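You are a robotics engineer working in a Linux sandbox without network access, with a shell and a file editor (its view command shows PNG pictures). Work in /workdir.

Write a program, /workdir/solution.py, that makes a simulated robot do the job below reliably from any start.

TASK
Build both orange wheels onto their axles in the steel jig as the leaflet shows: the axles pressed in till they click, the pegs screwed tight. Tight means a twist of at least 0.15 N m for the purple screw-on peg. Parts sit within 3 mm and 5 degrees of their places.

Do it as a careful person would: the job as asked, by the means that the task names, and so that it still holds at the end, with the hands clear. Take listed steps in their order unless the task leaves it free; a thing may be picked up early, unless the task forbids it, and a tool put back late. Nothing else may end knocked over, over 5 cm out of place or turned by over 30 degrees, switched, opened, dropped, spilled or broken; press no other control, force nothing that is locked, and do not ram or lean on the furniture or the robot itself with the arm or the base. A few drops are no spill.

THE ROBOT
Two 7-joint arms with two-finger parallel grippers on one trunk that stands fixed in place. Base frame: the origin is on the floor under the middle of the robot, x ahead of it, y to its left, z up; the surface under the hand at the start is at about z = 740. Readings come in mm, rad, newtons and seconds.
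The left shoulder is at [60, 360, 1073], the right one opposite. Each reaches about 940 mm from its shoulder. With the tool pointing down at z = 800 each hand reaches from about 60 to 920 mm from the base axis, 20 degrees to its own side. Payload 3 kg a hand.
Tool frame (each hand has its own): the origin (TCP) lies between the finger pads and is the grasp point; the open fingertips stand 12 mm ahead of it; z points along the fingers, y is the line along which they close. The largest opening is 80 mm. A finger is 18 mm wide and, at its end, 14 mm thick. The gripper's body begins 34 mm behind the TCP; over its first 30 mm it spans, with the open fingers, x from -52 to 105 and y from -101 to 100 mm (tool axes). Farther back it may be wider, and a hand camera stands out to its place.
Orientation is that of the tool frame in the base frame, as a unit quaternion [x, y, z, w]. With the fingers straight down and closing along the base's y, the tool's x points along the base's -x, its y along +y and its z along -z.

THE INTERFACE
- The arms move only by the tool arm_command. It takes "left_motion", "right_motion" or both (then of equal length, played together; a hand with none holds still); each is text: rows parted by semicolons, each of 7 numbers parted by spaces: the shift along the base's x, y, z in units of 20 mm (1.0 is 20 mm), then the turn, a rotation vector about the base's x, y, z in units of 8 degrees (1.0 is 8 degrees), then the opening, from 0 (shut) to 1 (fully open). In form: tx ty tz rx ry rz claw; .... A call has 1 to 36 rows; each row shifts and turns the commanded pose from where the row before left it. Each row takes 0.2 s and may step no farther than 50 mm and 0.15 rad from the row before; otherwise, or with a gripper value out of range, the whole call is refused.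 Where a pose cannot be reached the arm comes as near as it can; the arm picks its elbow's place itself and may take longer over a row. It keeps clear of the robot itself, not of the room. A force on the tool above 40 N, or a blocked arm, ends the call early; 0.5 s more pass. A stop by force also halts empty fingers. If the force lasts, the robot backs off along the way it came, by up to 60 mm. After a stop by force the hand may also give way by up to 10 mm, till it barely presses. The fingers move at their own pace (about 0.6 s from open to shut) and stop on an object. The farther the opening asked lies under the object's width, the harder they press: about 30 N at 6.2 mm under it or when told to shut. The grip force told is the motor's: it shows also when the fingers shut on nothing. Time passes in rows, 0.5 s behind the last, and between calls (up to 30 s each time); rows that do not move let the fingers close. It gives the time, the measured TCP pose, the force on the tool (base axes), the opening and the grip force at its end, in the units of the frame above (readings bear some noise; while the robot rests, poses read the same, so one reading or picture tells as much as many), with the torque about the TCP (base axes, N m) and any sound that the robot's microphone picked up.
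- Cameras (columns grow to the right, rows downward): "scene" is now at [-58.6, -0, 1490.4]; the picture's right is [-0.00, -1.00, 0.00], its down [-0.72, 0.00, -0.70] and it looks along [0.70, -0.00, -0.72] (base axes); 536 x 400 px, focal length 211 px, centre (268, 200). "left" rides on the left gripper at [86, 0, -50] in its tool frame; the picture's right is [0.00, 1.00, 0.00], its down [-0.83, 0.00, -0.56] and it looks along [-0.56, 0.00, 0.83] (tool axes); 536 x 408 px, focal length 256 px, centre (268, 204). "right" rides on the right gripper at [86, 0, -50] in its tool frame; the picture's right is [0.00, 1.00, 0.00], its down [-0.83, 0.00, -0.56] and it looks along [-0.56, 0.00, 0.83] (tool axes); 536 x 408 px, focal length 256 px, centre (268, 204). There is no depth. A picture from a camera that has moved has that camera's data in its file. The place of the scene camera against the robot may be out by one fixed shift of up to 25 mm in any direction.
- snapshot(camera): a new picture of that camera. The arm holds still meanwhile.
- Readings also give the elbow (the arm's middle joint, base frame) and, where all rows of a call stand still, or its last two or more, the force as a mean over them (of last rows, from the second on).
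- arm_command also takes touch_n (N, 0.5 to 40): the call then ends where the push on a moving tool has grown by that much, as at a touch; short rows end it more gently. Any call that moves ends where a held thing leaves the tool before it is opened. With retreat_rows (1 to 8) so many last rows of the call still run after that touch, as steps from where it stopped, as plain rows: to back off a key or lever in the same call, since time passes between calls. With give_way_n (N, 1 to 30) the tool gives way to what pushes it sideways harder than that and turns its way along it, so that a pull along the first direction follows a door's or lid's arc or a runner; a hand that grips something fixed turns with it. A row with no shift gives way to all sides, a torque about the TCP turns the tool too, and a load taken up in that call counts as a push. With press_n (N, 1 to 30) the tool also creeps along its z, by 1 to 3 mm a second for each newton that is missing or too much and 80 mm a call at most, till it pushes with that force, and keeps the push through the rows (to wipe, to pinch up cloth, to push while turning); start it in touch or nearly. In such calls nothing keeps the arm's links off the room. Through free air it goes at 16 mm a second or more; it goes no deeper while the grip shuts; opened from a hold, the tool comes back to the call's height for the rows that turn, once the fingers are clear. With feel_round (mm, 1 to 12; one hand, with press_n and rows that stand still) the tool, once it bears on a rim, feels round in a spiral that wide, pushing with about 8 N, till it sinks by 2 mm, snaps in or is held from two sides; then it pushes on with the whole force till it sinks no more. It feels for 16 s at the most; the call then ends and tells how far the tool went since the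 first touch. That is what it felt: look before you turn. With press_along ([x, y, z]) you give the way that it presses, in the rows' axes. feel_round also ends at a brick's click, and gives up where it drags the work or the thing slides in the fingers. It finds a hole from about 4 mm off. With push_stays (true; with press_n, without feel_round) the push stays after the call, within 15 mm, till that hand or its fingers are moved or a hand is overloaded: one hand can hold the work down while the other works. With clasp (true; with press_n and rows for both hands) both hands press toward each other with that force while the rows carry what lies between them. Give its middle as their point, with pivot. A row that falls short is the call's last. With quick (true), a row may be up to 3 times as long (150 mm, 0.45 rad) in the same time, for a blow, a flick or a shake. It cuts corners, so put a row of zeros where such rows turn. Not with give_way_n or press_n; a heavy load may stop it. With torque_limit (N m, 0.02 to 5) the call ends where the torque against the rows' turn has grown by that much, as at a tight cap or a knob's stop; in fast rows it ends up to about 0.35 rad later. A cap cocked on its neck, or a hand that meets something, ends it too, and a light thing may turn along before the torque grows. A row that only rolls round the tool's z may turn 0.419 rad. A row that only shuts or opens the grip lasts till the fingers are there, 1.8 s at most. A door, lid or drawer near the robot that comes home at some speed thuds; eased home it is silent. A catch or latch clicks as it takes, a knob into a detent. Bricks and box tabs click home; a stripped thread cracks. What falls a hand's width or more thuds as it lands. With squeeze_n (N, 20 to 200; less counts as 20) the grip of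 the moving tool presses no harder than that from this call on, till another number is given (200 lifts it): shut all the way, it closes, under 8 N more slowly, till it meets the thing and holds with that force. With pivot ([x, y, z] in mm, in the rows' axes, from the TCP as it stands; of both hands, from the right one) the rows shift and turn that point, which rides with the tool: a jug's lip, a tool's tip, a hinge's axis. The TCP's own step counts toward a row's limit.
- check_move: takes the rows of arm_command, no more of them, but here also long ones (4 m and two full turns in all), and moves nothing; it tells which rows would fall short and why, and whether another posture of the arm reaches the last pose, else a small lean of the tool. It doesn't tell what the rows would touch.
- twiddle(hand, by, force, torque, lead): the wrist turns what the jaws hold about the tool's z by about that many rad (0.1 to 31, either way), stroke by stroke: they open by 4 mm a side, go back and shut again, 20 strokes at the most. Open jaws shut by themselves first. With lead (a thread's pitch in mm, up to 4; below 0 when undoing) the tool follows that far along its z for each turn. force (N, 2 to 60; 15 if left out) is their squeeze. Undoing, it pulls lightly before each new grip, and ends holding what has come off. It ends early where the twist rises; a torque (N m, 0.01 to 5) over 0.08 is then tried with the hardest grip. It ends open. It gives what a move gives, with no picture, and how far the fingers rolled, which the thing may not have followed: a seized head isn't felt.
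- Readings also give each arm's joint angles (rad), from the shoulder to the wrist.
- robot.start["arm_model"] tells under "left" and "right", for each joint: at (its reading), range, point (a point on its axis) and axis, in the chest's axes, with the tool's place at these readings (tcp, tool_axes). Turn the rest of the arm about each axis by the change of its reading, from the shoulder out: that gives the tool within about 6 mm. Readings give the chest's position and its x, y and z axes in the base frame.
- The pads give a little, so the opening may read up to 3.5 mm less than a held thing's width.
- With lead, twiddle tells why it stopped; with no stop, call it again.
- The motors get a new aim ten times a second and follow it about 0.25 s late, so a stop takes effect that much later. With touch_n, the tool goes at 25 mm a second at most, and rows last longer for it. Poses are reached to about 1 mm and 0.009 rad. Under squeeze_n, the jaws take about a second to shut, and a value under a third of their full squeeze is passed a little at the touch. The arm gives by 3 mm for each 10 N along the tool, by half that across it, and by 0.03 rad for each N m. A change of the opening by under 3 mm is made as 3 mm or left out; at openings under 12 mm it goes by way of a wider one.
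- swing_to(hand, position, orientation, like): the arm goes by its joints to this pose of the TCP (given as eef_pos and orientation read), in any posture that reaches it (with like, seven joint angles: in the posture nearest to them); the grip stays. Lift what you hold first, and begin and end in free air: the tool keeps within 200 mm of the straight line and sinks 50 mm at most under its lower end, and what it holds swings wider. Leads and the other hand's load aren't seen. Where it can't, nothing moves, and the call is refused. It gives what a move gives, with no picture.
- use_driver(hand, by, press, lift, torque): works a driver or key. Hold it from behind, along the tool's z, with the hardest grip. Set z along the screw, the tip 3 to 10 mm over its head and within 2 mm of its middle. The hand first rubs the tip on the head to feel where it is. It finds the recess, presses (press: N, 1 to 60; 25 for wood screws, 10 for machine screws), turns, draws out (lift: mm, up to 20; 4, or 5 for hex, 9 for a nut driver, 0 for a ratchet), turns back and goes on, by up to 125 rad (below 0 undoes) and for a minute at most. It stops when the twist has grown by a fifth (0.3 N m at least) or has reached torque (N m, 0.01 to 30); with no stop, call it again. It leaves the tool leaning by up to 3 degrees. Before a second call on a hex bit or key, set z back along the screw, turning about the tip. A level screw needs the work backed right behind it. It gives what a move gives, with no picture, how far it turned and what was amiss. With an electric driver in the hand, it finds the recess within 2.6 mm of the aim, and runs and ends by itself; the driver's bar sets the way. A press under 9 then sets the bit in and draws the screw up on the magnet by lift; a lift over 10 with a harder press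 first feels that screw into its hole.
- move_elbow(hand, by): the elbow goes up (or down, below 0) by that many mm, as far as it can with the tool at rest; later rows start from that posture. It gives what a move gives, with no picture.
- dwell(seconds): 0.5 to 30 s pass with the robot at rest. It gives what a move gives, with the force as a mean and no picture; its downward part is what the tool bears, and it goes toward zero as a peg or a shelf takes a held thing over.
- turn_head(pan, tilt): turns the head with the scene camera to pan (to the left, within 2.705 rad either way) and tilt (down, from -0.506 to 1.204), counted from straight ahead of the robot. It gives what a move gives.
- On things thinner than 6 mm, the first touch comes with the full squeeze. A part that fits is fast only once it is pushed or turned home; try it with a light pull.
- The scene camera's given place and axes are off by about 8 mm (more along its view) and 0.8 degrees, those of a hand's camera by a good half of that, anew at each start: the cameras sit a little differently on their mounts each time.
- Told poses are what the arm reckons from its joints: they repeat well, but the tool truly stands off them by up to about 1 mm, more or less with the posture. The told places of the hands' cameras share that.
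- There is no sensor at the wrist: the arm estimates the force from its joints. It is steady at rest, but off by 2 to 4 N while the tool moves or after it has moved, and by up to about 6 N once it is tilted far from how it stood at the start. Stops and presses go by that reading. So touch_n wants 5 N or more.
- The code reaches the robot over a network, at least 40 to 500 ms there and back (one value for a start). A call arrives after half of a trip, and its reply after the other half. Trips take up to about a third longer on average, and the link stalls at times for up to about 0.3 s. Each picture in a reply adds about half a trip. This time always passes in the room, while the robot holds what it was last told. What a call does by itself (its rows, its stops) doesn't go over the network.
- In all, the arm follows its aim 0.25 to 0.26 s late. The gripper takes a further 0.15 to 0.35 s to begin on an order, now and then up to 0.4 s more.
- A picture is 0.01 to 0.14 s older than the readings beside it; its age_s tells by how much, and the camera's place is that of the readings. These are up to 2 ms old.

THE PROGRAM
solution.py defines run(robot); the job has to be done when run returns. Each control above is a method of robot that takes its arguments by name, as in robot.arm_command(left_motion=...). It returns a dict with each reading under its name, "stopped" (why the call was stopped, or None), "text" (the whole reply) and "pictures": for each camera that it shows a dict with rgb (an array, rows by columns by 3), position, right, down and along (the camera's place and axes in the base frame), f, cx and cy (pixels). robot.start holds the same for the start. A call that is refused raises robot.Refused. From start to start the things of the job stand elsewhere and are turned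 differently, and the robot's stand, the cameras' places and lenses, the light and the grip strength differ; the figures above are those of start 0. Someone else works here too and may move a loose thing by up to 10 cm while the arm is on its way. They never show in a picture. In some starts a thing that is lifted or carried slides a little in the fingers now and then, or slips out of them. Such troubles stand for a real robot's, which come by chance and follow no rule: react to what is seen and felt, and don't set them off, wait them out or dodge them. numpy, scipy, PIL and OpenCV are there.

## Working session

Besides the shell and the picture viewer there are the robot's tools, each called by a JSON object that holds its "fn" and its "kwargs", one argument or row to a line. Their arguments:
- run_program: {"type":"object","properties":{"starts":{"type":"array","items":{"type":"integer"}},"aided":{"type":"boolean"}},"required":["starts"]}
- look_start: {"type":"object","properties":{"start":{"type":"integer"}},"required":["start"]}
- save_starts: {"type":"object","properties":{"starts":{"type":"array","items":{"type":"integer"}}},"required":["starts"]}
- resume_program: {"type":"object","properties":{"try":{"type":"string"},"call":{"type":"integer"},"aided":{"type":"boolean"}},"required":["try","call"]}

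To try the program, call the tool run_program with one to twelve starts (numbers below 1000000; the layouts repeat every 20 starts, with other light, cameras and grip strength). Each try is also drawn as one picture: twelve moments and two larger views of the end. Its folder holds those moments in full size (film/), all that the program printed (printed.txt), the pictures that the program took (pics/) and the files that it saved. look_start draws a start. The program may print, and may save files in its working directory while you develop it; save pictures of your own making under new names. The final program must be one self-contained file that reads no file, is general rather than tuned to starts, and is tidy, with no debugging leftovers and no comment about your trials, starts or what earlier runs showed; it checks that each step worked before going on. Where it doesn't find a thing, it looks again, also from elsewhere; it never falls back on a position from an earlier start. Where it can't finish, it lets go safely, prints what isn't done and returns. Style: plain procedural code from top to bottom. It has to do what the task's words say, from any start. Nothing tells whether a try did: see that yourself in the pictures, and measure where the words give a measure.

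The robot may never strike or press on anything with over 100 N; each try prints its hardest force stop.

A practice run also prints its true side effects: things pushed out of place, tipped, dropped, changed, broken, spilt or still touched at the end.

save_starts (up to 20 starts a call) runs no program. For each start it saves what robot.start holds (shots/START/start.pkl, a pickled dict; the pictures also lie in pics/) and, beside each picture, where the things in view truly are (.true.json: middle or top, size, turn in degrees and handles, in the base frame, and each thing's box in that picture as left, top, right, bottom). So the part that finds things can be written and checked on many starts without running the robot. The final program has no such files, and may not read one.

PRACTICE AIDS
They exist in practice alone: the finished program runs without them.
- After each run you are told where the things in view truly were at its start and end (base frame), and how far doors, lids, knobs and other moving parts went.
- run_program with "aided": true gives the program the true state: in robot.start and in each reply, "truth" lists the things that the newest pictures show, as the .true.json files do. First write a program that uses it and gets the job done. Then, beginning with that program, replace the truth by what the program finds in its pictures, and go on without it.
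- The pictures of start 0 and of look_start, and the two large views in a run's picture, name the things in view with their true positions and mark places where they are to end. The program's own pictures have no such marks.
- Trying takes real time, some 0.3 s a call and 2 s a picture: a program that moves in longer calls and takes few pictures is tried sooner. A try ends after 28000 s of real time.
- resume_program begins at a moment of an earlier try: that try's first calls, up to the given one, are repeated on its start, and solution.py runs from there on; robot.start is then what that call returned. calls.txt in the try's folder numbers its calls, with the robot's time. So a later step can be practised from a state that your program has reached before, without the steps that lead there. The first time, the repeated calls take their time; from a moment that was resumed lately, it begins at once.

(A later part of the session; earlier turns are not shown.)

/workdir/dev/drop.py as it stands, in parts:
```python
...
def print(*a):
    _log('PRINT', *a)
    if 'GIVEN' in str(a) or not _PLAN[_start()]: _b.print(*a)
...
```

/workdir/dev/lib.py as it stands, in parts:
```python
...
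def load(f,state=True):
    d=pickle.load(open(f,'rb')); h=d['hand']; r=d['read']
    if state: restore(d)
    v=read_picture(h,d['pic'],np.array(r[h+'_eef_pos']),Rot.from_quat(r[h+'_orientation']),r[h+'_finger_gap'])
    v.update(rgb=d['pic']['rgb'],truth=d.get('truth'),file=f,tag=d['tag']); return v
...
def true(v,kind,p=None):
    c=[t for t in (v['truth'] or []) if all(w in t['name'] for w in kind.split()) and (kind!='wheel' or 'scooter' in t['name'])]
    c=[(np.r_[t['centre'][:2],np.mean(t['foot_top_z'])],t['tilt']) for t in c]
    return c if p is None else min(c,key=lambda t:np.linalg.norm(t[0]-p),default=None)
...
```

{"fn": "run_program", "kwargs": {
  "starts": [100,101,102,103,104,105,106,107,108,109,110,111]
}}

```text
start 100: the program ran to its end; ended at 809 s after 284 calls; force stops 0; side effects: none; picture: runs/016_start100/film.png
truly, at the start (base frame, mm): short gold spacer middle [596.0, 231.0, 764.0], turned -90.0 degrees; blue wheel bearing middle [521.0, 231.0, 763.0], turned -90.0 degrees; short gold spacer middle [596.0, -159.0, 764.0], turned -90.0 degrees; blue wheel bearing middle [521.0, 301.0, 763.0], turned -90.0 degrees; silver core tube middle [521.0, 371.0, 765.0], turned -90.0 degrees; orange scooter wheel middle [696.0, 316.0, 774.0], turned -90.0 degrees; long red spacer middle [596.0, 301.0, 767.0], turned -90.0 degrees; blue wheel bearing middle [521.0, -159.0, 763.0], turned -90.0 degrees; long red spacer middle [596.0, -229.0, 767.0], turned -90.0 degrees; blue wheel bearing middle [521.0, -229.0, 763.0], turned -90.0 degrees; silver core tube middle [521.0, -299.0, 765.0], turned -90.0 degrees; orange scooter wheel middle [696.0, -244.0, 774.0], turned -90.0 degrees; silver short axle middle [701.0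, -124.0, 782.0], turned -90.0 degrees; purple screw-on peg middle [683.0, 411.0, 775.0], turned 31.0 degrees; black long axle middle [701.0, 196.0, 788.0], turned -90.0 degrees; purple screw-on peg middle [579.0, -314.0, 775.0], turned 171.0 degrees
truly, at the end (base frame, mm): orange scooter wheel middle [566.0, 106.0, 804.0], turned -90.0 degrees; long red spacer middle [566.0, -34.0, 829.0], turned -91.0 degrees; blue wheel bearing middle [566.0, -34.0, 818.0], turned -91.0 degrees; orange scooter wheel middle [566.0, -34.0, 810.0], turned -93.0 degrees; purple screw-on peg middle [566.0, 106.0, 848.0], turned -17.0 degrees; black long axle middle [566.0, -34.0, 811.0], turned -89.0 degrees; purple screw-on peg middle [566.0, -34.0, 860.0], turned 137.0 degrees; teal t-shirt middle [726.0, -488.0, 775.0], its own corners (two of the hem, then the upper outer ends) [[731.0, -407.0, 742.0], [749.0, -483.0, 741.0], [628.0, -504.0, 741.0], [799.0, -427.0, 743.0]], the middle of its top edge [674.0, -580.0, 742.0], 17% lying open; steel wheel jig middle [566.0, 36.0, 767.0], turned -90.0 degrees; wheel board middle [616.0, 36.0, 754.0], turned -90.0 degrees
The wheel for the black axle: it slipped out of the fingers.
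Both wheels are built, the axles have clicked in and the pegs are tight.

start 101: the program ran to its end; ended at 768 s after 265 calls; force stops 0; side effects: none; picture: runs/016_start101/film.png
truly, at the start (base frame, mm): short gold spacer middle [646.0, 231.0, 764.0], turned -90.0 degrees; blue wheel bearing middle [571.0, 231.0, 763.0], turned -90.0 degrees; short gold spacer middle [646.0, -159.0, 764.0], turned -90.0 degrees; blue wheel bearing middle [571.0, 301.0, 763.0], turned -90.0 degrees; silver core tube middle [571.0, 371.0, 765.0], turned -90.0 degrees; orange scooter wheel middle [746.0, 316.0, 774.0], turned -90.0 degrees; long red spacer middle [646.0, 301.0, 767.0], turned -90.0 degrees; blue wheel bearing middle [571.0, -159.0, 763.0], turned -90.0 degrees; long red spacer middle [646.0, -229.0, 767.0], turned -90.0 degrees; blue wheel bearing middle [571.0, -229.0, 763.0], turned -90.0 degrees; silver core tube middle [571.0, -299.0, 765.0], turned -90.0 degrees; orange scooter wheel middle [746.0, -244.0, 774.0], turned -90.0 degrees; silver short axle middle [751.0, -124.0, 782.0], turned -90.0 degrees; purple screw-on peg middle [588.0, 409.0, 775.0], turned -175.0 degrees; black long axle middle [751.0, 196.0, 788.0], turned -90.0 degrees; purple screw-on peg middle [634.0, -342.0, 775.0], turned 150.0 degrees
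truly, at the end (base frame, mm): orange scooter wheel middle [616.0, 106.0, 804.0], turned -90.0 degrees; long red spacer middle [616.0, -34.0, 829.0], turned -89.0 degrees; blue wheel bearing middle [616.0, -34.0, 819.0], turned -92.0 degrees; orange scooter wheel middle [616.0, -34.0, 810.0], turned -90.0 degrees; purple screw-on peg middle [616.0, 106.0, 848.0], turned 139.0 degrees; black long axle middle [616.0, -34.0, 811.0], turned -89.0 degrees; purple screw-on peg middle [616.0, -34.0, 860.0], turned 149.0 degrees; teal t-shirt middle [776.0, -488.0, 775.0], its own corners (two of the hem, then the upper outer ends) [[781.0, -407.0, 742.0], [799.0, -483.0, 741.0], [678.0, -504.0, 741.0], [849.0, -427.0, 743.0]], the middle of its top edge [724.0, -580.0, 742.0], 17% lying open; steel wheel jig middle [616.0, 36.0, 767.0], turned -90.0 degrees; wheel board middle [666.0, 36.0, 754.0], turned -90.0 degrees
Both wheels are built, the axles have clicked in and the pegs are tight.

start 102: the program ran to its end; ended at 867 s after 279 calls; force stops 0; side effects: none; picture: runs/016_start102/film.png
truly, at the start (base frame, mm): short gold spacer middle [646.0, 231.0, 764.0], turned -90.0 degrees; blue wheel bearing middle [571.0, 231.0, 763.0], turned -90.0 degrees; short gold spacer middle [646.0, -159.0, 764.0], turned -90.0 degrees; blue wheel bearing middle [571.0, 301.0, 763.0], turned -90.0 degrees; silver core tube middle [571.0, 371.0, 765.0], turned -90.0 degrees; orange scooter wheel middle [746.0, 316.0, 774.0], turned -90.0 degrees; long red spacer middle [646.0, 301.0, 767.0], turned -90.0 degrees; blue wheel bearing middle [571.0, -159.0, 763.0], turned -90.0 degrees; long red spacer middle [646.0, -229.0, 767.0], turned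 -90.0 degrees; blue wheel bearing middle [571.0, -229.0, 763.0], turned -90.0 degrees; silver core tube middle [571.0, -299.0, 765.0], turned -90.0 degrees; orange scooter wheel middle [746.0, -244.0, 774.0], turned -90.0 degrees; silver short axle middle [751.0, -124.0, 782.0], turned -90.0 degrees; purple screw-on peg middle [525.0, 340.0, 775.0], turned -80.0 degrees; black long axle middle [751.0, 196.0, 788.0], turned -90.0 degrees; purple screw-on peg middle [646.0, -299.0, 775.0], turned -90.0 degrees
truly, at the end (base frame, mm): orange scooter wheel middle [616.0, 106.0, 804.0], turned -90.0 degrees; long red spacer middle [615.0, -34.0, 829.0], turned -91.0 degrees; blue wheel bearing middle [615.0, -34.0, 818.0], turned -90.0 degrees; orange scooter wheel middle [615.0, -34.0, 810.0], turned -90.0 degrees; purple screw-on peg middle [616.0, 106.0, 848.0], turned -110.0 degrees; black long axle middle [615.0, -34.0, 811.0], turned -89.0 degrees; purple screw-on peg middle [615.0, -34.0, 860.0], turned -126.0 degrees; teal t-shirt middle [776.0, -488.0, 775.0], its own corners (two of the hem, then the upper outer ends) [[781.0, -407.0, 742.0], [799.0, -483.0, 741.0], [678.0, -504.0, 741.0], [849.0, -427.0, 743.0]], the middle of its top edge [724.0, -580.0, 742.0], 17% lying open; steel wheel jig middle [615.0, 36.0, 767.0], turned -90.0 degrees; wheel board middle [666.0, 36.0, 754.0], turned -90.0 degrees
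Both wheels are built, the axles have clicked in and the pegs are tight.

start 103: the program ran to its end; ended at 888 s after 277 calls; force stops 0; side effects: none; picture: runs/016_start103/film.png
truly, at the start (base frame, mm): short gold spacer middle [646.0, 231.0, 764.0], turned -90.0 degrees; blue wheel bearing middle [571.0, 231.0, 763.0], turned -90.0 degrees; short gold spacer middle [646.0, -159.0, 764.0], turned -90.0 degrees; blue wheel bearing middle [571.0, 301.0, 763.0], turned -90.0 degrees; silver core tube middle [571.0, 371.0, 765.0], turned -90.0 degrees; orange scooter wheel middle [746.0, 316.0, 774.0], turned -90.0 degrees; long red spacer middle [646.0, 301.0, 767.0], turned -90.0 degrees; blue wheel bearing middle [571.0, -159.0, 763.0], turned -90.0 degrees; long red spacer middle [646.0, -229.0, 767.0], turned -90.0 degrees; blue wheel bearing middle [571.0, -229.0, 763.0], turned -90.0 degrees; silver core tube middle [571.0, -299.0, 765.0], turned -90.0 degrees; orange scooter wheel middle [746.0, -244.0, 774.0], turned -90.0 degrees; silver short axle middle [751.0, -124.0, 782.0], turned -90.0 degrees; purple screw-on peg middle [707.0, 135.0, 775.0], turned 33.0 degrees; black long axle middle [751.0, 196.0, 788.0], turned -90.0 degrees; purple screw-on peg middle [646.0, -299.0, 775.0], turned -90.0 degrees
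truly, at the end (base frame, mm): orange scooter wheel middle [616.0, 106.0, 804.0], turned -90.0 degrees; long red spacer middle [616.0, -34.0, 829.0], turned -89.0 degrees; blue wheel bearing middle [616.0, -34.0, 818.0], turned -90.0 degrees; orange scooter wheel middle [616.0, -34.0, 810.0], turned -90.0 degrees; purple screw-on peg middle [616.0, 106.0, 848.0], turned -9.0 degrees; black long axle middle [616.0, -34.0, 811.0], turned -90.0 degrees; purple screw-on peg middle [616.0, -34.0, 860.0], turned -125.0 degrees; teal t-shirt middle [776.0, -488.0, 775.0], its own corners (two of the hem, then the upper outer ends) [[781.0, -407.0, 742.0], [799.0, -483.0, 741.0], [678.0, -504.0, 741.0], [849.0, -427.0, 743.0]], the middle of its top edge [724.0, -580.0, 742.0], 17% lying open; steel wheel jig middle [616.0, 36.0, 767.0], turned -90.0 degrees; wheel board middle [666.0, 36.0, 754.0], turned -90.0 degrees
Both wheels are built, the axles have clicked in and the pegs are tight.

start 104: the program ran to its end; ended at 877 s after 273 calls; force stops 0; side effects: none; picture: runs/016_start104/film.png
truly, at the start (base frame, mm): short gold spacer middle [596.0, 181.0, 764.0], turned -90.0 degrees; blue wheel bearing middle [521.0, 181.0, 763.0], turned -90.0 degrees; short gold spacer middle [596.0, -209.0, 764.0], turned -90.0 degrees; blue wheel bearing middle [521.0, 251.0, 763.0], turned -90.0 degrees; silver core tube middle [521.0, 321.0, 765.0], turned -90.0 degrees; orange scooter wheel middle [696.0, 266.0, 774.0], turned -90.0 degrees; long red spacer middle [596.0, 251.0, 767.0], turned -90.0 degrees; blue wheel bearing middle [521.0, -209.0, 763.0], turned -90.0 degrees; long red spacer middle [596.0, -279.0, 767.0], turned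 -90.0 degrees; blue wheel bearing middle [521.0, -279.0, 763.0], turned -90.0 degrees; silver core tube middle [521.0, -349.0, 765.0], turned -90.0 degrees; orange scooter wheel middle [696.0, -294.0, 774.0], turned -90.0 degrees; silver short axle middle [701.0, -174.0, 782.0], turned -90.0 degrees; purple screw-on peg middle [693.0, 92.0, 775.0], turned 50.0 degrees; black long axle middle [701.0, 146.0, 788.0], turned -90.0 degrees; purple screw-on peg middle [635.0, -392.0, 775.0], turned -74.0 degrees
truly, at the end (base frame, mm): orange scooter wheel middle [565.0, 57.0, 804.0], turned -89.0 degrees; long red spacer middle [566.0, -84.0, 829.0], turned -88.0 degrees; blue wheel bearing middle [566.0, -84.0, 818.0], turned -94.0 degrees; orange scooter wheel middle [566.0, -84.0, 810.0], turned -89.0 degrees; purple screw-on peg middle [565.0, 56.0, 848.0], turned 14.0 degrees; black long axle middle [566.0, -84.0, 811.0], turned -91.0 degrees; purple screw-on peg middle [566.0, -84.0, 860.0], turned -93.0 degrees; teal t-shirt middle [726.0, -538.0, 775.0], its own corners (two of the hem, then the upper outer ends) [[731.0, -457.0, 742.0], [749.0, -533.0, 741.0], [628.0, -554.0, 741.0], [799.0, -477.0, 743.0]], the middle of its top edge [674.0, -630.0, 742.0], 17% lying open; steel wheel jig middle [566.0, -14.0, 767.0], turned -90.0 degrees; wheel board middle [616.0, -14.0, 754.0], turned -90.0 degrees
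Both wheels are built, the axles have clicked in and the pegs are tight.

start 105: the program ran to its end; ended at 906 s after 311 calls; force stops 0; side effects: none; picture: runs/016_start105/film.png
truly, at the start (base frame, mm): short gold spacer middle [746.0, 281.0, 764.0], turned -90.0 degrees; blue wheel bearing middle [671.0, 281.0, 763.0], turned -90.0 degrees; short gold spacer middle [746.0, -109.0, 764.0], turned -90.0 degrees; blue wheel bearing middle [671.0, 351.0, 763.0], turned -90.0 degrees; silver core tube middle [671.0, 421.0, 765.0], turned -90.0 degrees; orange scooter wheel middle [846.0, 366.0, 774.0], turned -90.0 degrees; long red spacer middle [746.0, 351.0, 767.0], turned -90.0 degrees; blue wheel bearing middle [671.0, -109.0, 763.0], turned -90.0 degrees; long red spacer middle [746.0, -179.0, 767.0], turned -90.0 degrees; blue wheel bearing middle [671.0, -179.0, 763.0], turned -90.0 degrees; silver core tube middle [671.0, -249.0, 765.0], turned -90.0 degrees; orange scooter wheel middle [846.0, -194.0, 774.0], turned -90.0 degrees; silver short axle middle [851.0, -74.0, 782.0], turned -90.0 degrees; purple screw-on peg middle [842.0, 505.0, 757.0], turned 176.0 degrees; black long axle middle [851.0, 246.0, 788.0], turned -90.0 degrees; purple screw-on peg middle [746.0, -249.0, 775.0], turned -90.0 degrees
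truly, at the end (base frame, mm): orange scooter wheel middle [716.0, 156.0, 804.0], turned -90.0 degrees; long red spacer middle [716.0, 16.0, 829.0], turned -91.0 degrees; blue wheel bearing middle [716.0, 16.0, 818.0], turned -91.0 degrees; orange scooter wheel middle [716.0, 16.0, 810.0], turned -93.0 degrees; purple screw-on peg middle [716.0, 156.0, 848.0], turned 109.0 degrees; black long axle middle [716.0, 16.0, 811.0], turned -88.0 degrees; purple screw-on peg middle [716.0, 16.0, 860.0], turned -126.0 degrees; teal t-shirt middle [876.0, -438.0, 775.0], its own corners (two of the hem, then the upper outer ends) [[881.0, -357.0, 742.0], [899.0, -433.0, 741.0], [778.0, -454.0, 741.0], [949.0, -377.0, 743.0]], the middle of its top edge [824.0, -530.0, 742.0], 17% lying open; steel wheel jig middle [716.0, 86.0, 767.0], turned -90.0 degrees; wheel board middle [766.0, 86.0, 754.0], turned -90.0 degrees
Both wheels are built, the axles have clicked in and the pegs are tight.

start 106: the program ran to its end; ended at 851 s after 299 calls; force stops 0; side effects: none; picture: runs/016_start106/film.png
truly, at the start (base frame, mm): short gold spacer middle [596.0, 281.0, 764.0], turned -90.0 degrees; blue wheel bearing middle [521.0, 281.0, 763.0], turned -90.0 degrees; short gold spacer middle [596.0, -109.0, 764.0], turned -90.0 degrees; blue wheel bearing middle [521.0, 351.0, 763.0], turned -90.0 degrees; silver core tube middle [521.0, 421.0, 765.0], turned -90.0 degrees; orange scooter wheel middle [696.0, 366.0, 774.0], turned -90.0 degrees; long red spacer middle [596.0, 351.0, 767.0], turned -90.0 degrees; blue wheel bearing middle [521.0, -109.0, 763.0], turned -90.0 degrees; long red spacer middle [596.0, -179.0, 767.0], turned -90.0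 degrees; blue wheel bearing middle [521.0, -179.0, 763.0], turned -90.0 degrees; silver core tube middle [521.0, -249.0, 765.0], turned -90.0 degrees; orange scooter wheel middle [696.0, -194.0, 774.0], turned -90.0 degrees; silver short axle middle [701.0, -74.0, 782.0], turned -90.0 degrees; purple screw-on peg middle [658.0, 196.0, 775.0], turned -83.0 degrees; black long axle middle [701.0, 246.0, 788.0], turned -90.0 degrees; purple screw-on peg middle [642.0, -338.0, 757.0], turned -176.0 degrees
truly, at the end (base frame, mm): orange scooter wheel middle [566.0, 156.0, 804.0], turned -90.0 degrees; long red spacer middle [566.0, 16.0, 829.0], turned -105.0 degrees; blue wheel bearing middle [566.0, 16.0, 818.0], turned -86.0 degrees; orange scooter wheel middle [566.0, 16.0, 810.0], turned -90.0 degrees; purple screw-on peg middle [566.0, 156.0, 848.0], turned -113.0 degrees; purple screw-on peg middle [566.0, 16.0, 860.0], turned 166.0 degrees; teal t-shirt middle [726.0, -438.0, 775.0], its own corners (two of the hem, then the upper outer ends) [[731.0, -357.0, 742.0], [749.0, -433.0, 741.0], [628.0, -454.0, 741.0], [799.0, -377.0, 743.0]], the middle of its top edge [674.0, -530.0, 742.0], 17% lying open; steel wheel jig middle [566.0, 86.0, 767.0], turned -90.0 degrees; wheel board middle [616.0, 86.0, 754.0], turned -90.0 degrees
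Both wheels are built, the axles have clicked in and the pegs are tight.

start 107: the program ran to its end; ended at 797 s after 263 calls; force stops 0; side effects: none; picture: runs/016_start107/film.png
truly, at the start (base frame, mm): short gold spacer middle [696.0, 231.0, 764.0], turned -90.0 degrees; blue wheel bearing middle [621.0, 231.0, 763.0], turned -90.0 degrees; short gold spacer middle [696.0, -159.0, 764.0], turned -90.0 degrees; blue wheel bearing middle [621.0, 301.0, 763.0], turned -90.0 degrees; silver core tube middle [621.0, 371.0, 765.0], turned -90.0 degrees; orange scooter wheel middle [796.0, 316.0, 774.0], turned -90.0 degrees; long red spacer middle [696.0, 301.0, 767.0], turned -90.0 degrees; blue wheel bearing middle [621.0, -159.0, 763.0], turned -90.0 degrees; long red spacer middle [696.0, -229.0, 767.0], turned -90.0 degrees; blue wheel bearing middle [621.0, -229.0, 763.0], turned -90.0 degrees; silver core tube middle [621.0, -299.0, 765.0], turned -90.0 degrees; orange scooter wheel middle [796.0, -244.0, 774.0], turned -90.0 degrees; silver short axle middle [801.0, -124.0, 782.0], turned -90.0 degrees; purple screw-on peg middle [665.0, 395.0, 775.0], turned 16.0 degrees; black long axle middle [801.0, 196.0, 788.0], turned -90.0 degrees; purple screw-on peg middle [671.0, -299.0, 775.0], turned -56.0 degrees
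truly, at the end (base frame, mm): orange scooter wheel middle [666.0, 106.0, 804.0], turned -90.0 degrees; long red spacer middle [666.0, -34.0, 829.0], turned -90.0 degrees; blue wheel bearing middle [666.0, -34.0, 818.0], turned -94.0 degrees; orange scooter wheel middle [666.0, -34.0, 810.0], turned -90.0 degrees; purple screw-on peg middle [666.0, 106.0, 848.0], turned -22.0 degrees; black long axle middle [666.0, -34.0, 811.0], turned -89.0 degrees; purple screw-on peg middle [666.0, -34.0, 860.0], turned -89.0 degrees; teal t-shirt middle [826.0, -488.0, 775.0], its own corners (two of the hem, then the upper outer ends) [[831.0, -407.0, 742.0], [849.0, -483.0, 741.0], [728.0, -504.0, 741.0], [899.0, -427.0, 743.0]], the middle of its top edge [774.0, -580.0, 742.0], 17% lying open; steel wheel jig middle [666.0, 36.0, 767.0], turned -90.0 degrees; wheel board middle [716.0, 36.0, 754.0], turned -90.0 degrees
Both wheels are built, the axles have clicked in and the pegs are tight.

start 108: the program ran to its end; ended at 793 s after 269 calls; force stops 0; side effects: none; picture: runs/016_start108/film.png
truly, at the start (base frame, mm): short gold spacer middle [696.0, 281.0, 764.0], turned -90.0 degrees; blue wheel bearing middle [621.0, 281.0, 763.0], turned -90.0 degrees; short gold spacer middle [696.0, -109.0, 764.0], turned -90.0 degrees; blue wheel bearing middle [621.0, 351.0, 763.0], turned -90.0 degrees; silver core tube middle [621.0, 421.0, 765.0], turned -90.0 degrees; orange scooter wheel middle [796.0, 366.0, 774.0], turned -90.0 degrees; long red spacer middle [696.0, 351.0, 767.0], turned -90.0 degrees; blue wheel bearing middle [621.0, -109.0, 763.0], turned -90.0 degrees; long red spacer middle [696.0, -179.0, 767.0], turned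 -90.0 degrees; blue wheel bearing middle [621.0, -179.0, 763.0], turned -90.0 degrees; silver core tube middle [621.0, -249.0, 765.0], turned -90.0 degrees; orange scooter wheel middle [796.0, -194.0, 774.0], turned -90.0 degrees; silver short axle middle [801.0, -74.0, 782.0], turned -90.0 degrees; purple screw-on peg middle [675.0, 433.0, 775.0], turned 95.0 degrees; black long axle middle [801.0, 246.0, 788.0], turned -90.0 degrees; purple screw-on peg middle [822.0, -290.0, 775.0], turned -73.0 degrees
truly, at the end (base frame, mm): orange scooter wheel middle [666.0, 156.0, 804.0], turned -90.0 degrees; long red spacer middle [666.0, 16.0, 829.0], turned -92.0 degrees; blue wheel bearing middle [666.0, 16.0, 818.0], turned -87.0 degrees; orange scooter wheel middle [666.0, 16.0, 810.0], turned -90.0 degrees; purple screw-on peg middle [666.0, 156.0, 848.0], turned 60.0 degrees; black long axle middle [666.0, 16.0, 811.0], turned -87.0 degrees; purple screw-on peg middle [666.0, 16.0, 860.0], turned -106.0 degrees; teal t-shirt middle [826.0, -438.0, 775.0], its own corners (two of the hem, then the upper outer ends) [[831.0, -357.0, 742.0], [849.0, -433.0, 741.0], [728.0, -454.0, 741.0], [899.0, -377.0, 743.0]], the middle of its top edge [774.0, -530.0, 742.0], 17% lying open; steel wheel jig middle [666.0, 86.0, 767.0], turned -90.0 degrees; wheel board middle [716.0, 86.0, 754.0], turned -90.0 degrees
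Both wheels are built, the axles have clicked in and the pegs are tight.

start 109: the program ran to its end; ended at 791 s after 269 calls; force stops 0; side effects: none; picture: runs/016_start109/film.png
truly, at the start (base frame, mm): short gold spacer middle [746.0, 181.0, 764.0], turned -90.0 degrees; blue wheel bearing middle [671.0, 181.0, 763.0], turned -90.0 degrees; short gold spacer middle [746.0, -209.0, 764.0], turned -90.0 degrees; blue wheel bearing middle [671.0, 251.0, 763.0], turned -90.0 degrees; silver core tube middle [671.0, 321.0, 765.0], turned -90.0 degrees; orange scooter wheel middle [846.0, 266.0, 774.0], turned -90.0 degrees; long red spacer middle [746.0, 251.0, 767.0], turned -90.0 degrees; blue wheel bearing middle [671.0, -209.0, 763.0], turned -90.0 degrees; long red spacer middle [746.0, -279.0, 767.0], turned -90.0 degrees; blue wheel bearing middle [671.0, -279.0, 763.0], turned -90.0 degrees; silver core tube middle [671.0, -349.0, 765.0], turned -90.0 degrees; orange scooter wheel middle [846.0, -294.0, 774.0], turned -90.0 degrees; silver short axle middle [851.0, -174.0, 782.0], turned -90.0 degrees; purple screw-on peg middle [746.0, 321.0, 775.0], turned -90.0 degrees; black long axle middle [851.0, 146.0, 788.0], turned -90.0 degrees; purple screw-on peg middle [746.0, -338.0, 775.0], turned 69.0 degrees
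truly, at the end (base frame, mm): orange scooter wheel middle [716.0, 57.0, 804.0], turned -89.0 degrees; long red spacer middle [716.0, -84.0, 829.0], turned -135.0 degrees; blue wheel bearing middle [716.0, -84.0, 818.0], turned -89.0 degrees; orange scooter wheel middle [716.0, -84.0, 810.0], turned -90.0 degrees; purple screw-on peg middle [716.0, 56.0, 848.0], turned -125.0 degrees; black long axle middle [716.0, -84.0, 811.0], turned -90.0 degrees; purple screw-on peg middle [716.0, -84.0, 860.0], turned 29.0 degrees; teal t-shirt middle [876.0, -538.0, 775.0], its own corners (two of the hem, then the upper outer ends) [[881.0, -457.0, 742.0], [899.0, -533.0, 741.0], [778.0, -554.0, 741.0], [949.0, -477.0, 743.0]], the middle of its top edge [824.0, -630.0, 742.0], 17% lying open; steel wheel jig middle [716.0, -14.0, 767.0], turned -90.0 degrees; wheel board middle [766.0, -14.0, 754.0], turned -90.0 degrees
Both wheels are built, the axles have clicked in and the pegs are tight.

start 110: the program ran to its end; ended at 775 s after 280 calls; force stops 0; side effects: none; picture: runs/016_start110/film.png
truly, at the start (base frame, mm): short gold spacer middle [596.0, 131.0, 764.0], turned -90.0 degrees; short gold spacer middle [596.0, -259.0, 764.0], turned -90.0 degrees; orange scooter wheel middle [696.0, 216.0, 774.0], turned -90.0 degrees; long red spacer middle [596.0, 201.0, 767.0], turned -90.0 degrees; blue wheel bearing middle [521.0, -259.0, 763.0], turned -90.0 degrees; long red spacer middle [596.0, -329.0, 767.0], turned -90.0 degrees; blue wheel bearing middle [521.0, -329.0, 763.0], turned -90.0 degrees; silver core tube middle [521.0, -399.0, 765.0], turned -90.0 degrees; orange scooter wheel middle [696.0, -344.0, 774.0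], turned -90.0 degrees; silver short axle middle [701.0, -224.0, 782.0], turned -90.0 degrees; purple screw-on peg middle [576.0, 266.0, 775.0], turned 142.0 degrees; black long axle middle [701.0, 96.0, 788.0], turned -90.0 degrees; purple screw-on peg middle [571.0, -420.0, 775.0], turned 124.0 degrees; wheel leaflet middle [878.0, -64.0, 873.0], turned -90.0 degrees; wheel board middle [616.0, -64.0, 754.0], turned -90.0 degrees; steel wheel jig middle [566.0, -64.0, 767.0], turned -90.0 degrees
truly, at the end (base frame, mm): orange scooter wheel middle [566.0, 6.0, 804.0], turned -88.0 degrees; long red spacer middle [566.0, -134.0, 829.0], turned -89.0 degrees; blue wheel bearing middle [566.0, -134.0, 818.0], turned -86.0 degrees; orange scooter wheel middle [566.0, -134.0, 810.0], turned -90.0 degrees; purple screw-on peg middle [566.0, 6.0, 848.0], turned 108.0 degrees; black long axle middle [566.0, -134.0, 811.0], turned -93.0 degrees; purple screw-on peg middle [566.0, -134.0, 860.0], turned 89.0 degrees; teal t-shirt middle [726.0, -588.0, 775.0], its own corners (two of the hem, then the upper outer ends) [[731.0, -507.0, 742.0], [749.0, -583.0, 741.0], [628.0, -604.0, 741.0], [799.0, -527.0, 743.0]], the middle of its top edge [674.0, -680.0, 742.0], 17% lying open; steel wheel jig middle [566.0, -64.0, 767.0], turned -90.0 degrees; wheel board middle [616.0, -64.0, 754.0], turned -90.0 degrees
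The wheel for the silver axle: it slipped out of the fingers.
Both wheels are built, the axles have clicked in and the pegs are tight.

start 111: the program ran to its end; ended at 785 s after 274 calls; force stops 0; side effects: none; picture: runs/016_start111/film.png
truly, at the start (base frame, mm): short gold spacer middle [596.0, 131.0, 764.0], turned -90.0 degrees; blue wheel bearing middle [521.0, 131.0, 763.0], turned -90.0 degrees; short gold spacer middle [596.0, -259.0, 764.0], turned -90.0 degrees; blue wheel bearing middle [521.0, 201.0, 763.0], turned -90.0 degrees; silver core tube middle [521.0, 271.0, 765.0], turned -90.0 degrees; orange scooter wheel middle [696.0, 216.0, 774.0], turned -90.0 degrees; long red spacer middle [596.0, 201.0, 767.0], turned -90.0 degrees; blue wheel bearing middle [521.0, -259.0, 763.0], turned -90.0 degrees; long red spacer middle [596.0, -329.0, 767.0], turned -90.0 degrees; blue wheel bearing middle [521.0, -329.0, 763.0], turned -90.0 degrees; silver core tube middle [521.0, -399.0, 765.0], turned -90.0 degrees; orange scooter wheel middle [696.0, -344.0, 774.0], turned -90.0 degrees; silver short axle middle [701.0, -224.0, 782.0], turned -90.0 degrees; purple screw-on peg middle [514.0, 310.0, 775.0], turned -162.0 degrees; black long axle middle [701.0, 96.0, 788.0], turned -90.0 degrees; purple screw-on peg middle [674.0, -442.0, 775.0], turned 123.0 degrees
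truly, at the end (base frame, mm): orange scooter wheel middle [566.0, 6.0, 804.0], turned -90.0 degrees; long red spacer middle [566.0, -134.0, 829.0], turned -90.0 degrees; blue wheel bearing middle [566.0, -134.0, 818.0], turned -91.0 degrees; orange scooter wheel middle [566.0, -134.0, 810.0], turned -90.0 degrees; purple screw-on peg middle [566.0, 6.0, 848.0], turned 132.0 degrees; black long axle middle [566.0, -134.0, 811.0], turned -92.0 degrees; purple screw-on peg middle [566.0, -134.0, 860.0], turned 104.0 degrees; teal t-shirt middle [726.0, -588.0, 775.0], its own corners (two of the hem, then the upper outer ends) [[731.0, -507.0, 742.0], [749.0, -583.0, 741.0], [628.0, -604.0, 741.0], [799.0, -527.0, 743.0]], the middle of its top edge [674.0, -680.0, 742.0], 17% lying open; steel wheel jig middle [566.0, -64.0, 767.0], turned -90.0 degrees; wheel board middle [616.0, -64.0, 754.0], turned -90.0 degrees
Both wheels are built, the axles have clicked in and the pegs are tight.
```

View /workdir/runs/016_start100/film.png

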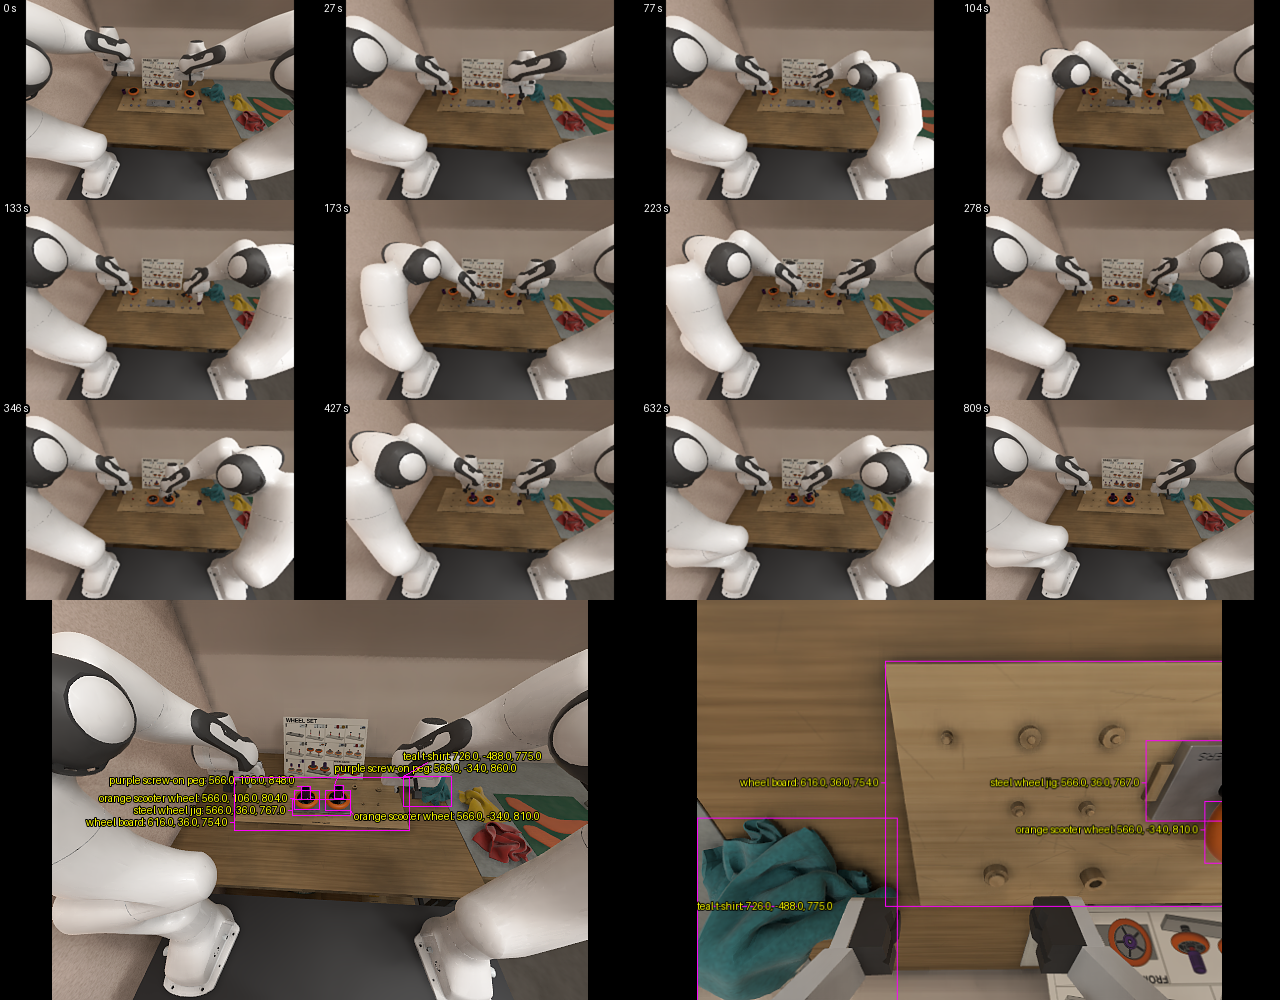

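```bash
cd /workdir/dev; python stats.py 016; python ev.py 016; ls ../pics | head -80
```

```text
03 gold spacer         n 12 none 0 [-0.9  0.7  2.8] feel 2 push 1
03 gold spacer again   n 1 none 0 [2.2 2.2 2.2] feel 0 push 0
04 red spacer          n 12 none 0 [-2.1 -0.7  0.7] feel 6 push 0
05 bearing             n 12 none 0 [-0.9 -0.4  0.3] feel 5 push 0
06 bearing             n 12 none 0 [-0.2  0.4  1.4] feel 2 push 0
07 core tube           n 12 none 11 [-0.7 -0.7 -0.7] feel 2 push 0
08 core tube           n 12 none 0 [-1.  -0.4  0.5] feel 0 push 0
09 wheel               n 12 none 0 [-0.9 -0.2  0.4] feel 0 push 0
10 wheel               n 12 none 0 [-0.6 -0.1  0.3] feel 0 push 0
11 bearing             n 12 none 0 [-0.3  2.4  5.5] feel 2 push 6
11 bearing again       n 6 none 0 [-0.3  0.1  0.3] feel 0 push 0
12 bearing             n 12 none 0 [-0.5  2.6  5.2] feel 3 push 6
12 bearing again       n 6 none 0 [-0.1 -0.   0.4] feel 0 push 0
13 gold spacer         n 12 none 0 [-0.2  0.6  1.7] feel 4 push 0
14 red spacer          n 12 none 0 [0.1 0.8 1.5] feel 1 push 0
15 peg                 n 12 none 0 [7.2 8.  9. ] feel 0 push 0
15 peg again           n 12 none 0 [0.3 1.2 1.8] feel 0 push 0
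16 peg                 n 12 none 0 [7.  7.7 8.3] feel 0 push 0
16 peg again           n 12 none 0 [-0.1  0.2  0.8] feel 0 push 0
00 10 wheel v38-43 SLIP | at [] setdown 0
10 9 wheel v35-40 SLIP | at [] setdown 0
a.png
a1.png
b.png
cleat.png
ov0.png
ov1.png
ov2.png
ov3.png
plate.png
sil1.png
```

```bash
cd /workdir; ls runs | head -12; ls runs/001*/pics runs/002*/pics | head -60; ls *.png dev/*.png 2>/dev/null | head
```

```text
002_start1
003_start0
004_start0
005_start0
006_start0
007_start1
007_start10
007_start5
008_start22
008_start23
008_start24
008_start26
runs/002_start1/pics:
000_left.json
000_left.png
000_right.json
000_right.png
000_scene.json
000_scene.pngls: cannot access 'runs/001*/pics': No such file or directory
```

```bash
cd /workdir; ls runs/002_start1 runs/003_start0 runs/003_start0/pics | head -70; ls . dev pics shots | head -120; ls runs/016_start100/film; du -sh runs; df -h . | tail -1
```

```text
runs/002_start1:
pics

runs/003_start0:
calls.txt
film
film.png
pics
printed.txt
solution.py

runs/003_start0/pics:
000_left.json
000_left.png
000_right.json
000_right.png
000_scene.json
000_scene.png
002_left.json
002_left.png
004_left.json
004_left.png
006_left.json
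006_left.png
009_left.json
009_left.png
011_left.json
011_left.png
013_left.json
013_left.png
015_left.json
015_left.png
018_left.json
018_left.png
020_left.json
020_left.png
022_left.json
022_left.png
025_left.json
025_left.png
027_left.json
027_left.png
030_left.json
030_left.png
.:
aided.py
base.py
crop.py
dev
mont.py
pics
runs
shots
solution.py
start0
tab.py

dev:
cal0.py
col0.py
drop.py
e1.py
e2.py
ed.py
ev.py
feat.py
feat_22.pkl
feat_23.pkl
feat_24.pkl
feat_26.pkl
feat_27.pkl
feat_28.pkl
feat_29.pkl
feat_31.pkl
feat_32.pkl
feat_33.pkl
feat_35.pkl
feat_37.pkl
geo.py
geo2.py
keys.py
lib.py
main.py
main_010.py
main_011.py
main_012.py
main_014.py
main_015.py
main_016.py
mk.sh
mount_22.pkl
mount_23.pkl
mount_24.pkl
mount_26.pkl
mount_27.pkl
mount_28.pkl
mount_29.pkl
mount_31.pkl
mount_32.pkl
mount_33.pkl
mount_35.pkl
mount_37.pkl
nom.pkl
pad0.py
pad1.py
pad2.py
pad3.py
plan.py
ref.pkl
seg.sh
stats.py
t1.py
t10.py
t11.py
t2.py
t20.py
t21.py
t3.py
t4.py
t5.py
t6.py
t7.py
t8.py
t9.py
tail.py
tv.py
v0.py
v1.py
vis.py

pics:
a.png
a1.png
b.png
cleat.png
ov0.png
ov1.png
ov2.png
ov3.png
plate.png
sil1.png

shots:
0
1
10
11
12
13
14
15
16
17
18
19
2
3
4
5
6
62
63
64
65
00_0s.png
01_27s.png
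02_77s.png
03_104s.png
04_133s.png
05_173s.png
06_223s.png
07_278s.png
08_346s.png
09_427s.png
10_632s.png
11_809s.png
7.4G	runs
/dev/vda        252G  8.8G   73G  11% /
```

```bash
cd /workdir; python - <<'E'
import cv2,glob,numpy as np
F=sorted(glob.glob('runs/003_start0/pics/0*_left.png'))[1:7]
im=[cv2.resize(cv2.imread(f),(268,204)) for f in F]
cv2.imwrite('pics/a.png',np.vstack([np.hstack(im[:3]),np.hstack(im[3:])])); print(F)
E
```

```text
['runs/003_start0/pics/002_left.png', 'runs/003_start0/pics/004_left.png', 'runs/003_start0/pics/006_left.png', 'runs/003_start0/pics/009_left.png', 'runs/003_start0/pics/011_left.png', 'runs/003_start0/pics/013_left.png']
```

View /workdir/pics/a.png

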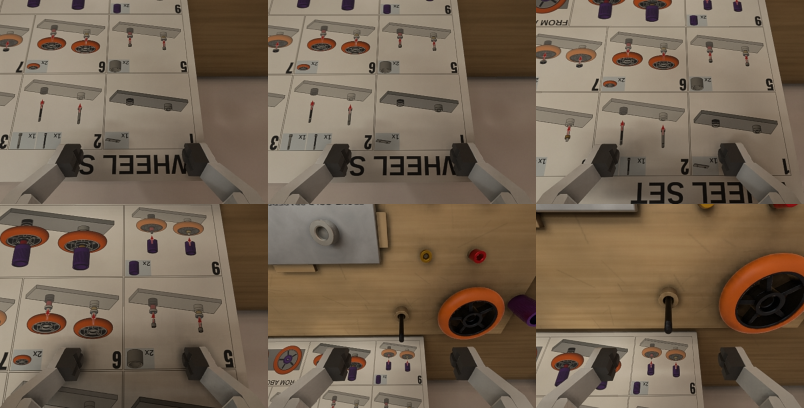

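```bash
cd /workdir; grep -h -A25 '"wheel leaflet"' shots/10/pics/000_scene.true.json | head -5 | cut -c1-1500; python - <<'E'
import json,glob
for s in (0,10):
    for f in glob.glob('shots/%d/pics/*true.json'%s):
        d=json.load(open(f))
        d=d if isinstance(d,list) else d.get('things',d)
        for t in d:
            if 'leaflet' in str(t): print(f,t)
E
python - <<'E'
import cv2,numpy as np
im=[cv2.resize(cv2.rotate(cv2.imread('/workdir/runs/003_start0/pics/%s_left.png'%k),cv2.ROTATE_180),None,fx=1.3,fy=1.3,interpolation=cv2.INTER_CUBIC) for k in ('006','009')]
cv2.imwrite('/workdir/pics/a.png',np.hstack(im))
E
ls runs/003_start0/pics/*.png | wc -l;  ls runs/003_start0/pics/*right.png
```

```text
16
runs/003_start0/pics/000_right.png
```

```bash
cd /workdir; ls shots/10 shots/10/pics; grep -l leaflet shots/*/*/*.json shots/*/*.json 2>/dev/null | head; ls runs | tr '\n' ' '; ls runs/004_start0/pics/*.png runs/005_start0/pics/*.png | head -40
```

```text
shots/10:
pics
start.pkl

shots/10/pics:
000_left.json
000_left.png
000_left.true.json
000_right.json
000_right.png
000_right.true.json
000_scene.json
000_scene.png
000_scene.true.json
shots/71/pics/000_left.true.json
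shots/71/pics/000_right.true.json
shots/71/pics/000_scene.true.json
002_start1 003_start0 004_start0 005_start0 006_start0 007_start1 007_start10 007_start5 008_start22 008_start23 008_start24 008_start26 008_start27 008_start28 008_start29 008_start31 008_start32 008_start33 008_start35 008_start37 009_start0 010_start40 010_start45 010_start49 010_start52 011_start23 011_start32 011_start33 011_start35 011_start37 011_start41 011_start42 011_start43 011_start44 011_start45 011_start46 011_start59 012_start46 012_start47 012_start48 012_start50 012_start51 012_start54 012_start56 012_start57 012_start58 012_start59 012_start60 012_start61 014_start62 014_start63 014_start64 014_start65 014_start66 014_start67 014_start68 014_start69 014_start70 014_start71 014_start77 014_start79 015_start62 015_start63 015_start64 015_start65 015_start66 015_start67 015_start68 015_start69 015_start70 015_start71 015_start77 015_start79 016_start100 016_start101 016_start102 016_start103 016_start104 016_start105 016_start106 016_start107 016_start108 016_start109 016_start110 016_start111 runs/004_start0/pics/000_left.png
runs/004_start0/pics/000_right.png
runs/004_start0/pics/000_scene.png
runs/004_start0/pics/002_right.png
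runs/004_start0/pics/004_right.png
runs/004_start0/pics/020_right.png
runs/004_start0/pics/024_right.png
runs/004_start0/pics/026_right.png
runs/004_start0/pics/028_right.png
runs/004_start0/pics/031_right.png
runs/004_start0/pics/033_right.png
runs/005_start0/pics/000_left.png
runs/005_start0/pics/000_right.png
runs/005_start0/pics/000_scene.png
runs/005_start0/pics/003_right.png
runs/005_start0/pics/007_right.png
runs/005_start0/pics/011_right.png
runs/005_start0/pics/014_right.png
runs/005_start0/pics/016_right.png
runs/005_start0/pics/020_right.png
runs/005_start0/pics/023_right.png
runs/005_start0/pics/027_right.png
runs/005_start0/pics/032_right.png
runs/005_start0/pics/034_right.png
runs/005_start0/pics/037_right.png
runs/005_start0/pics/041_right.png
runs/005_start0/pics/044_right.png
runs/005_start0/pics/049_right.png
runs/005_start0/pics/052_right.png
```

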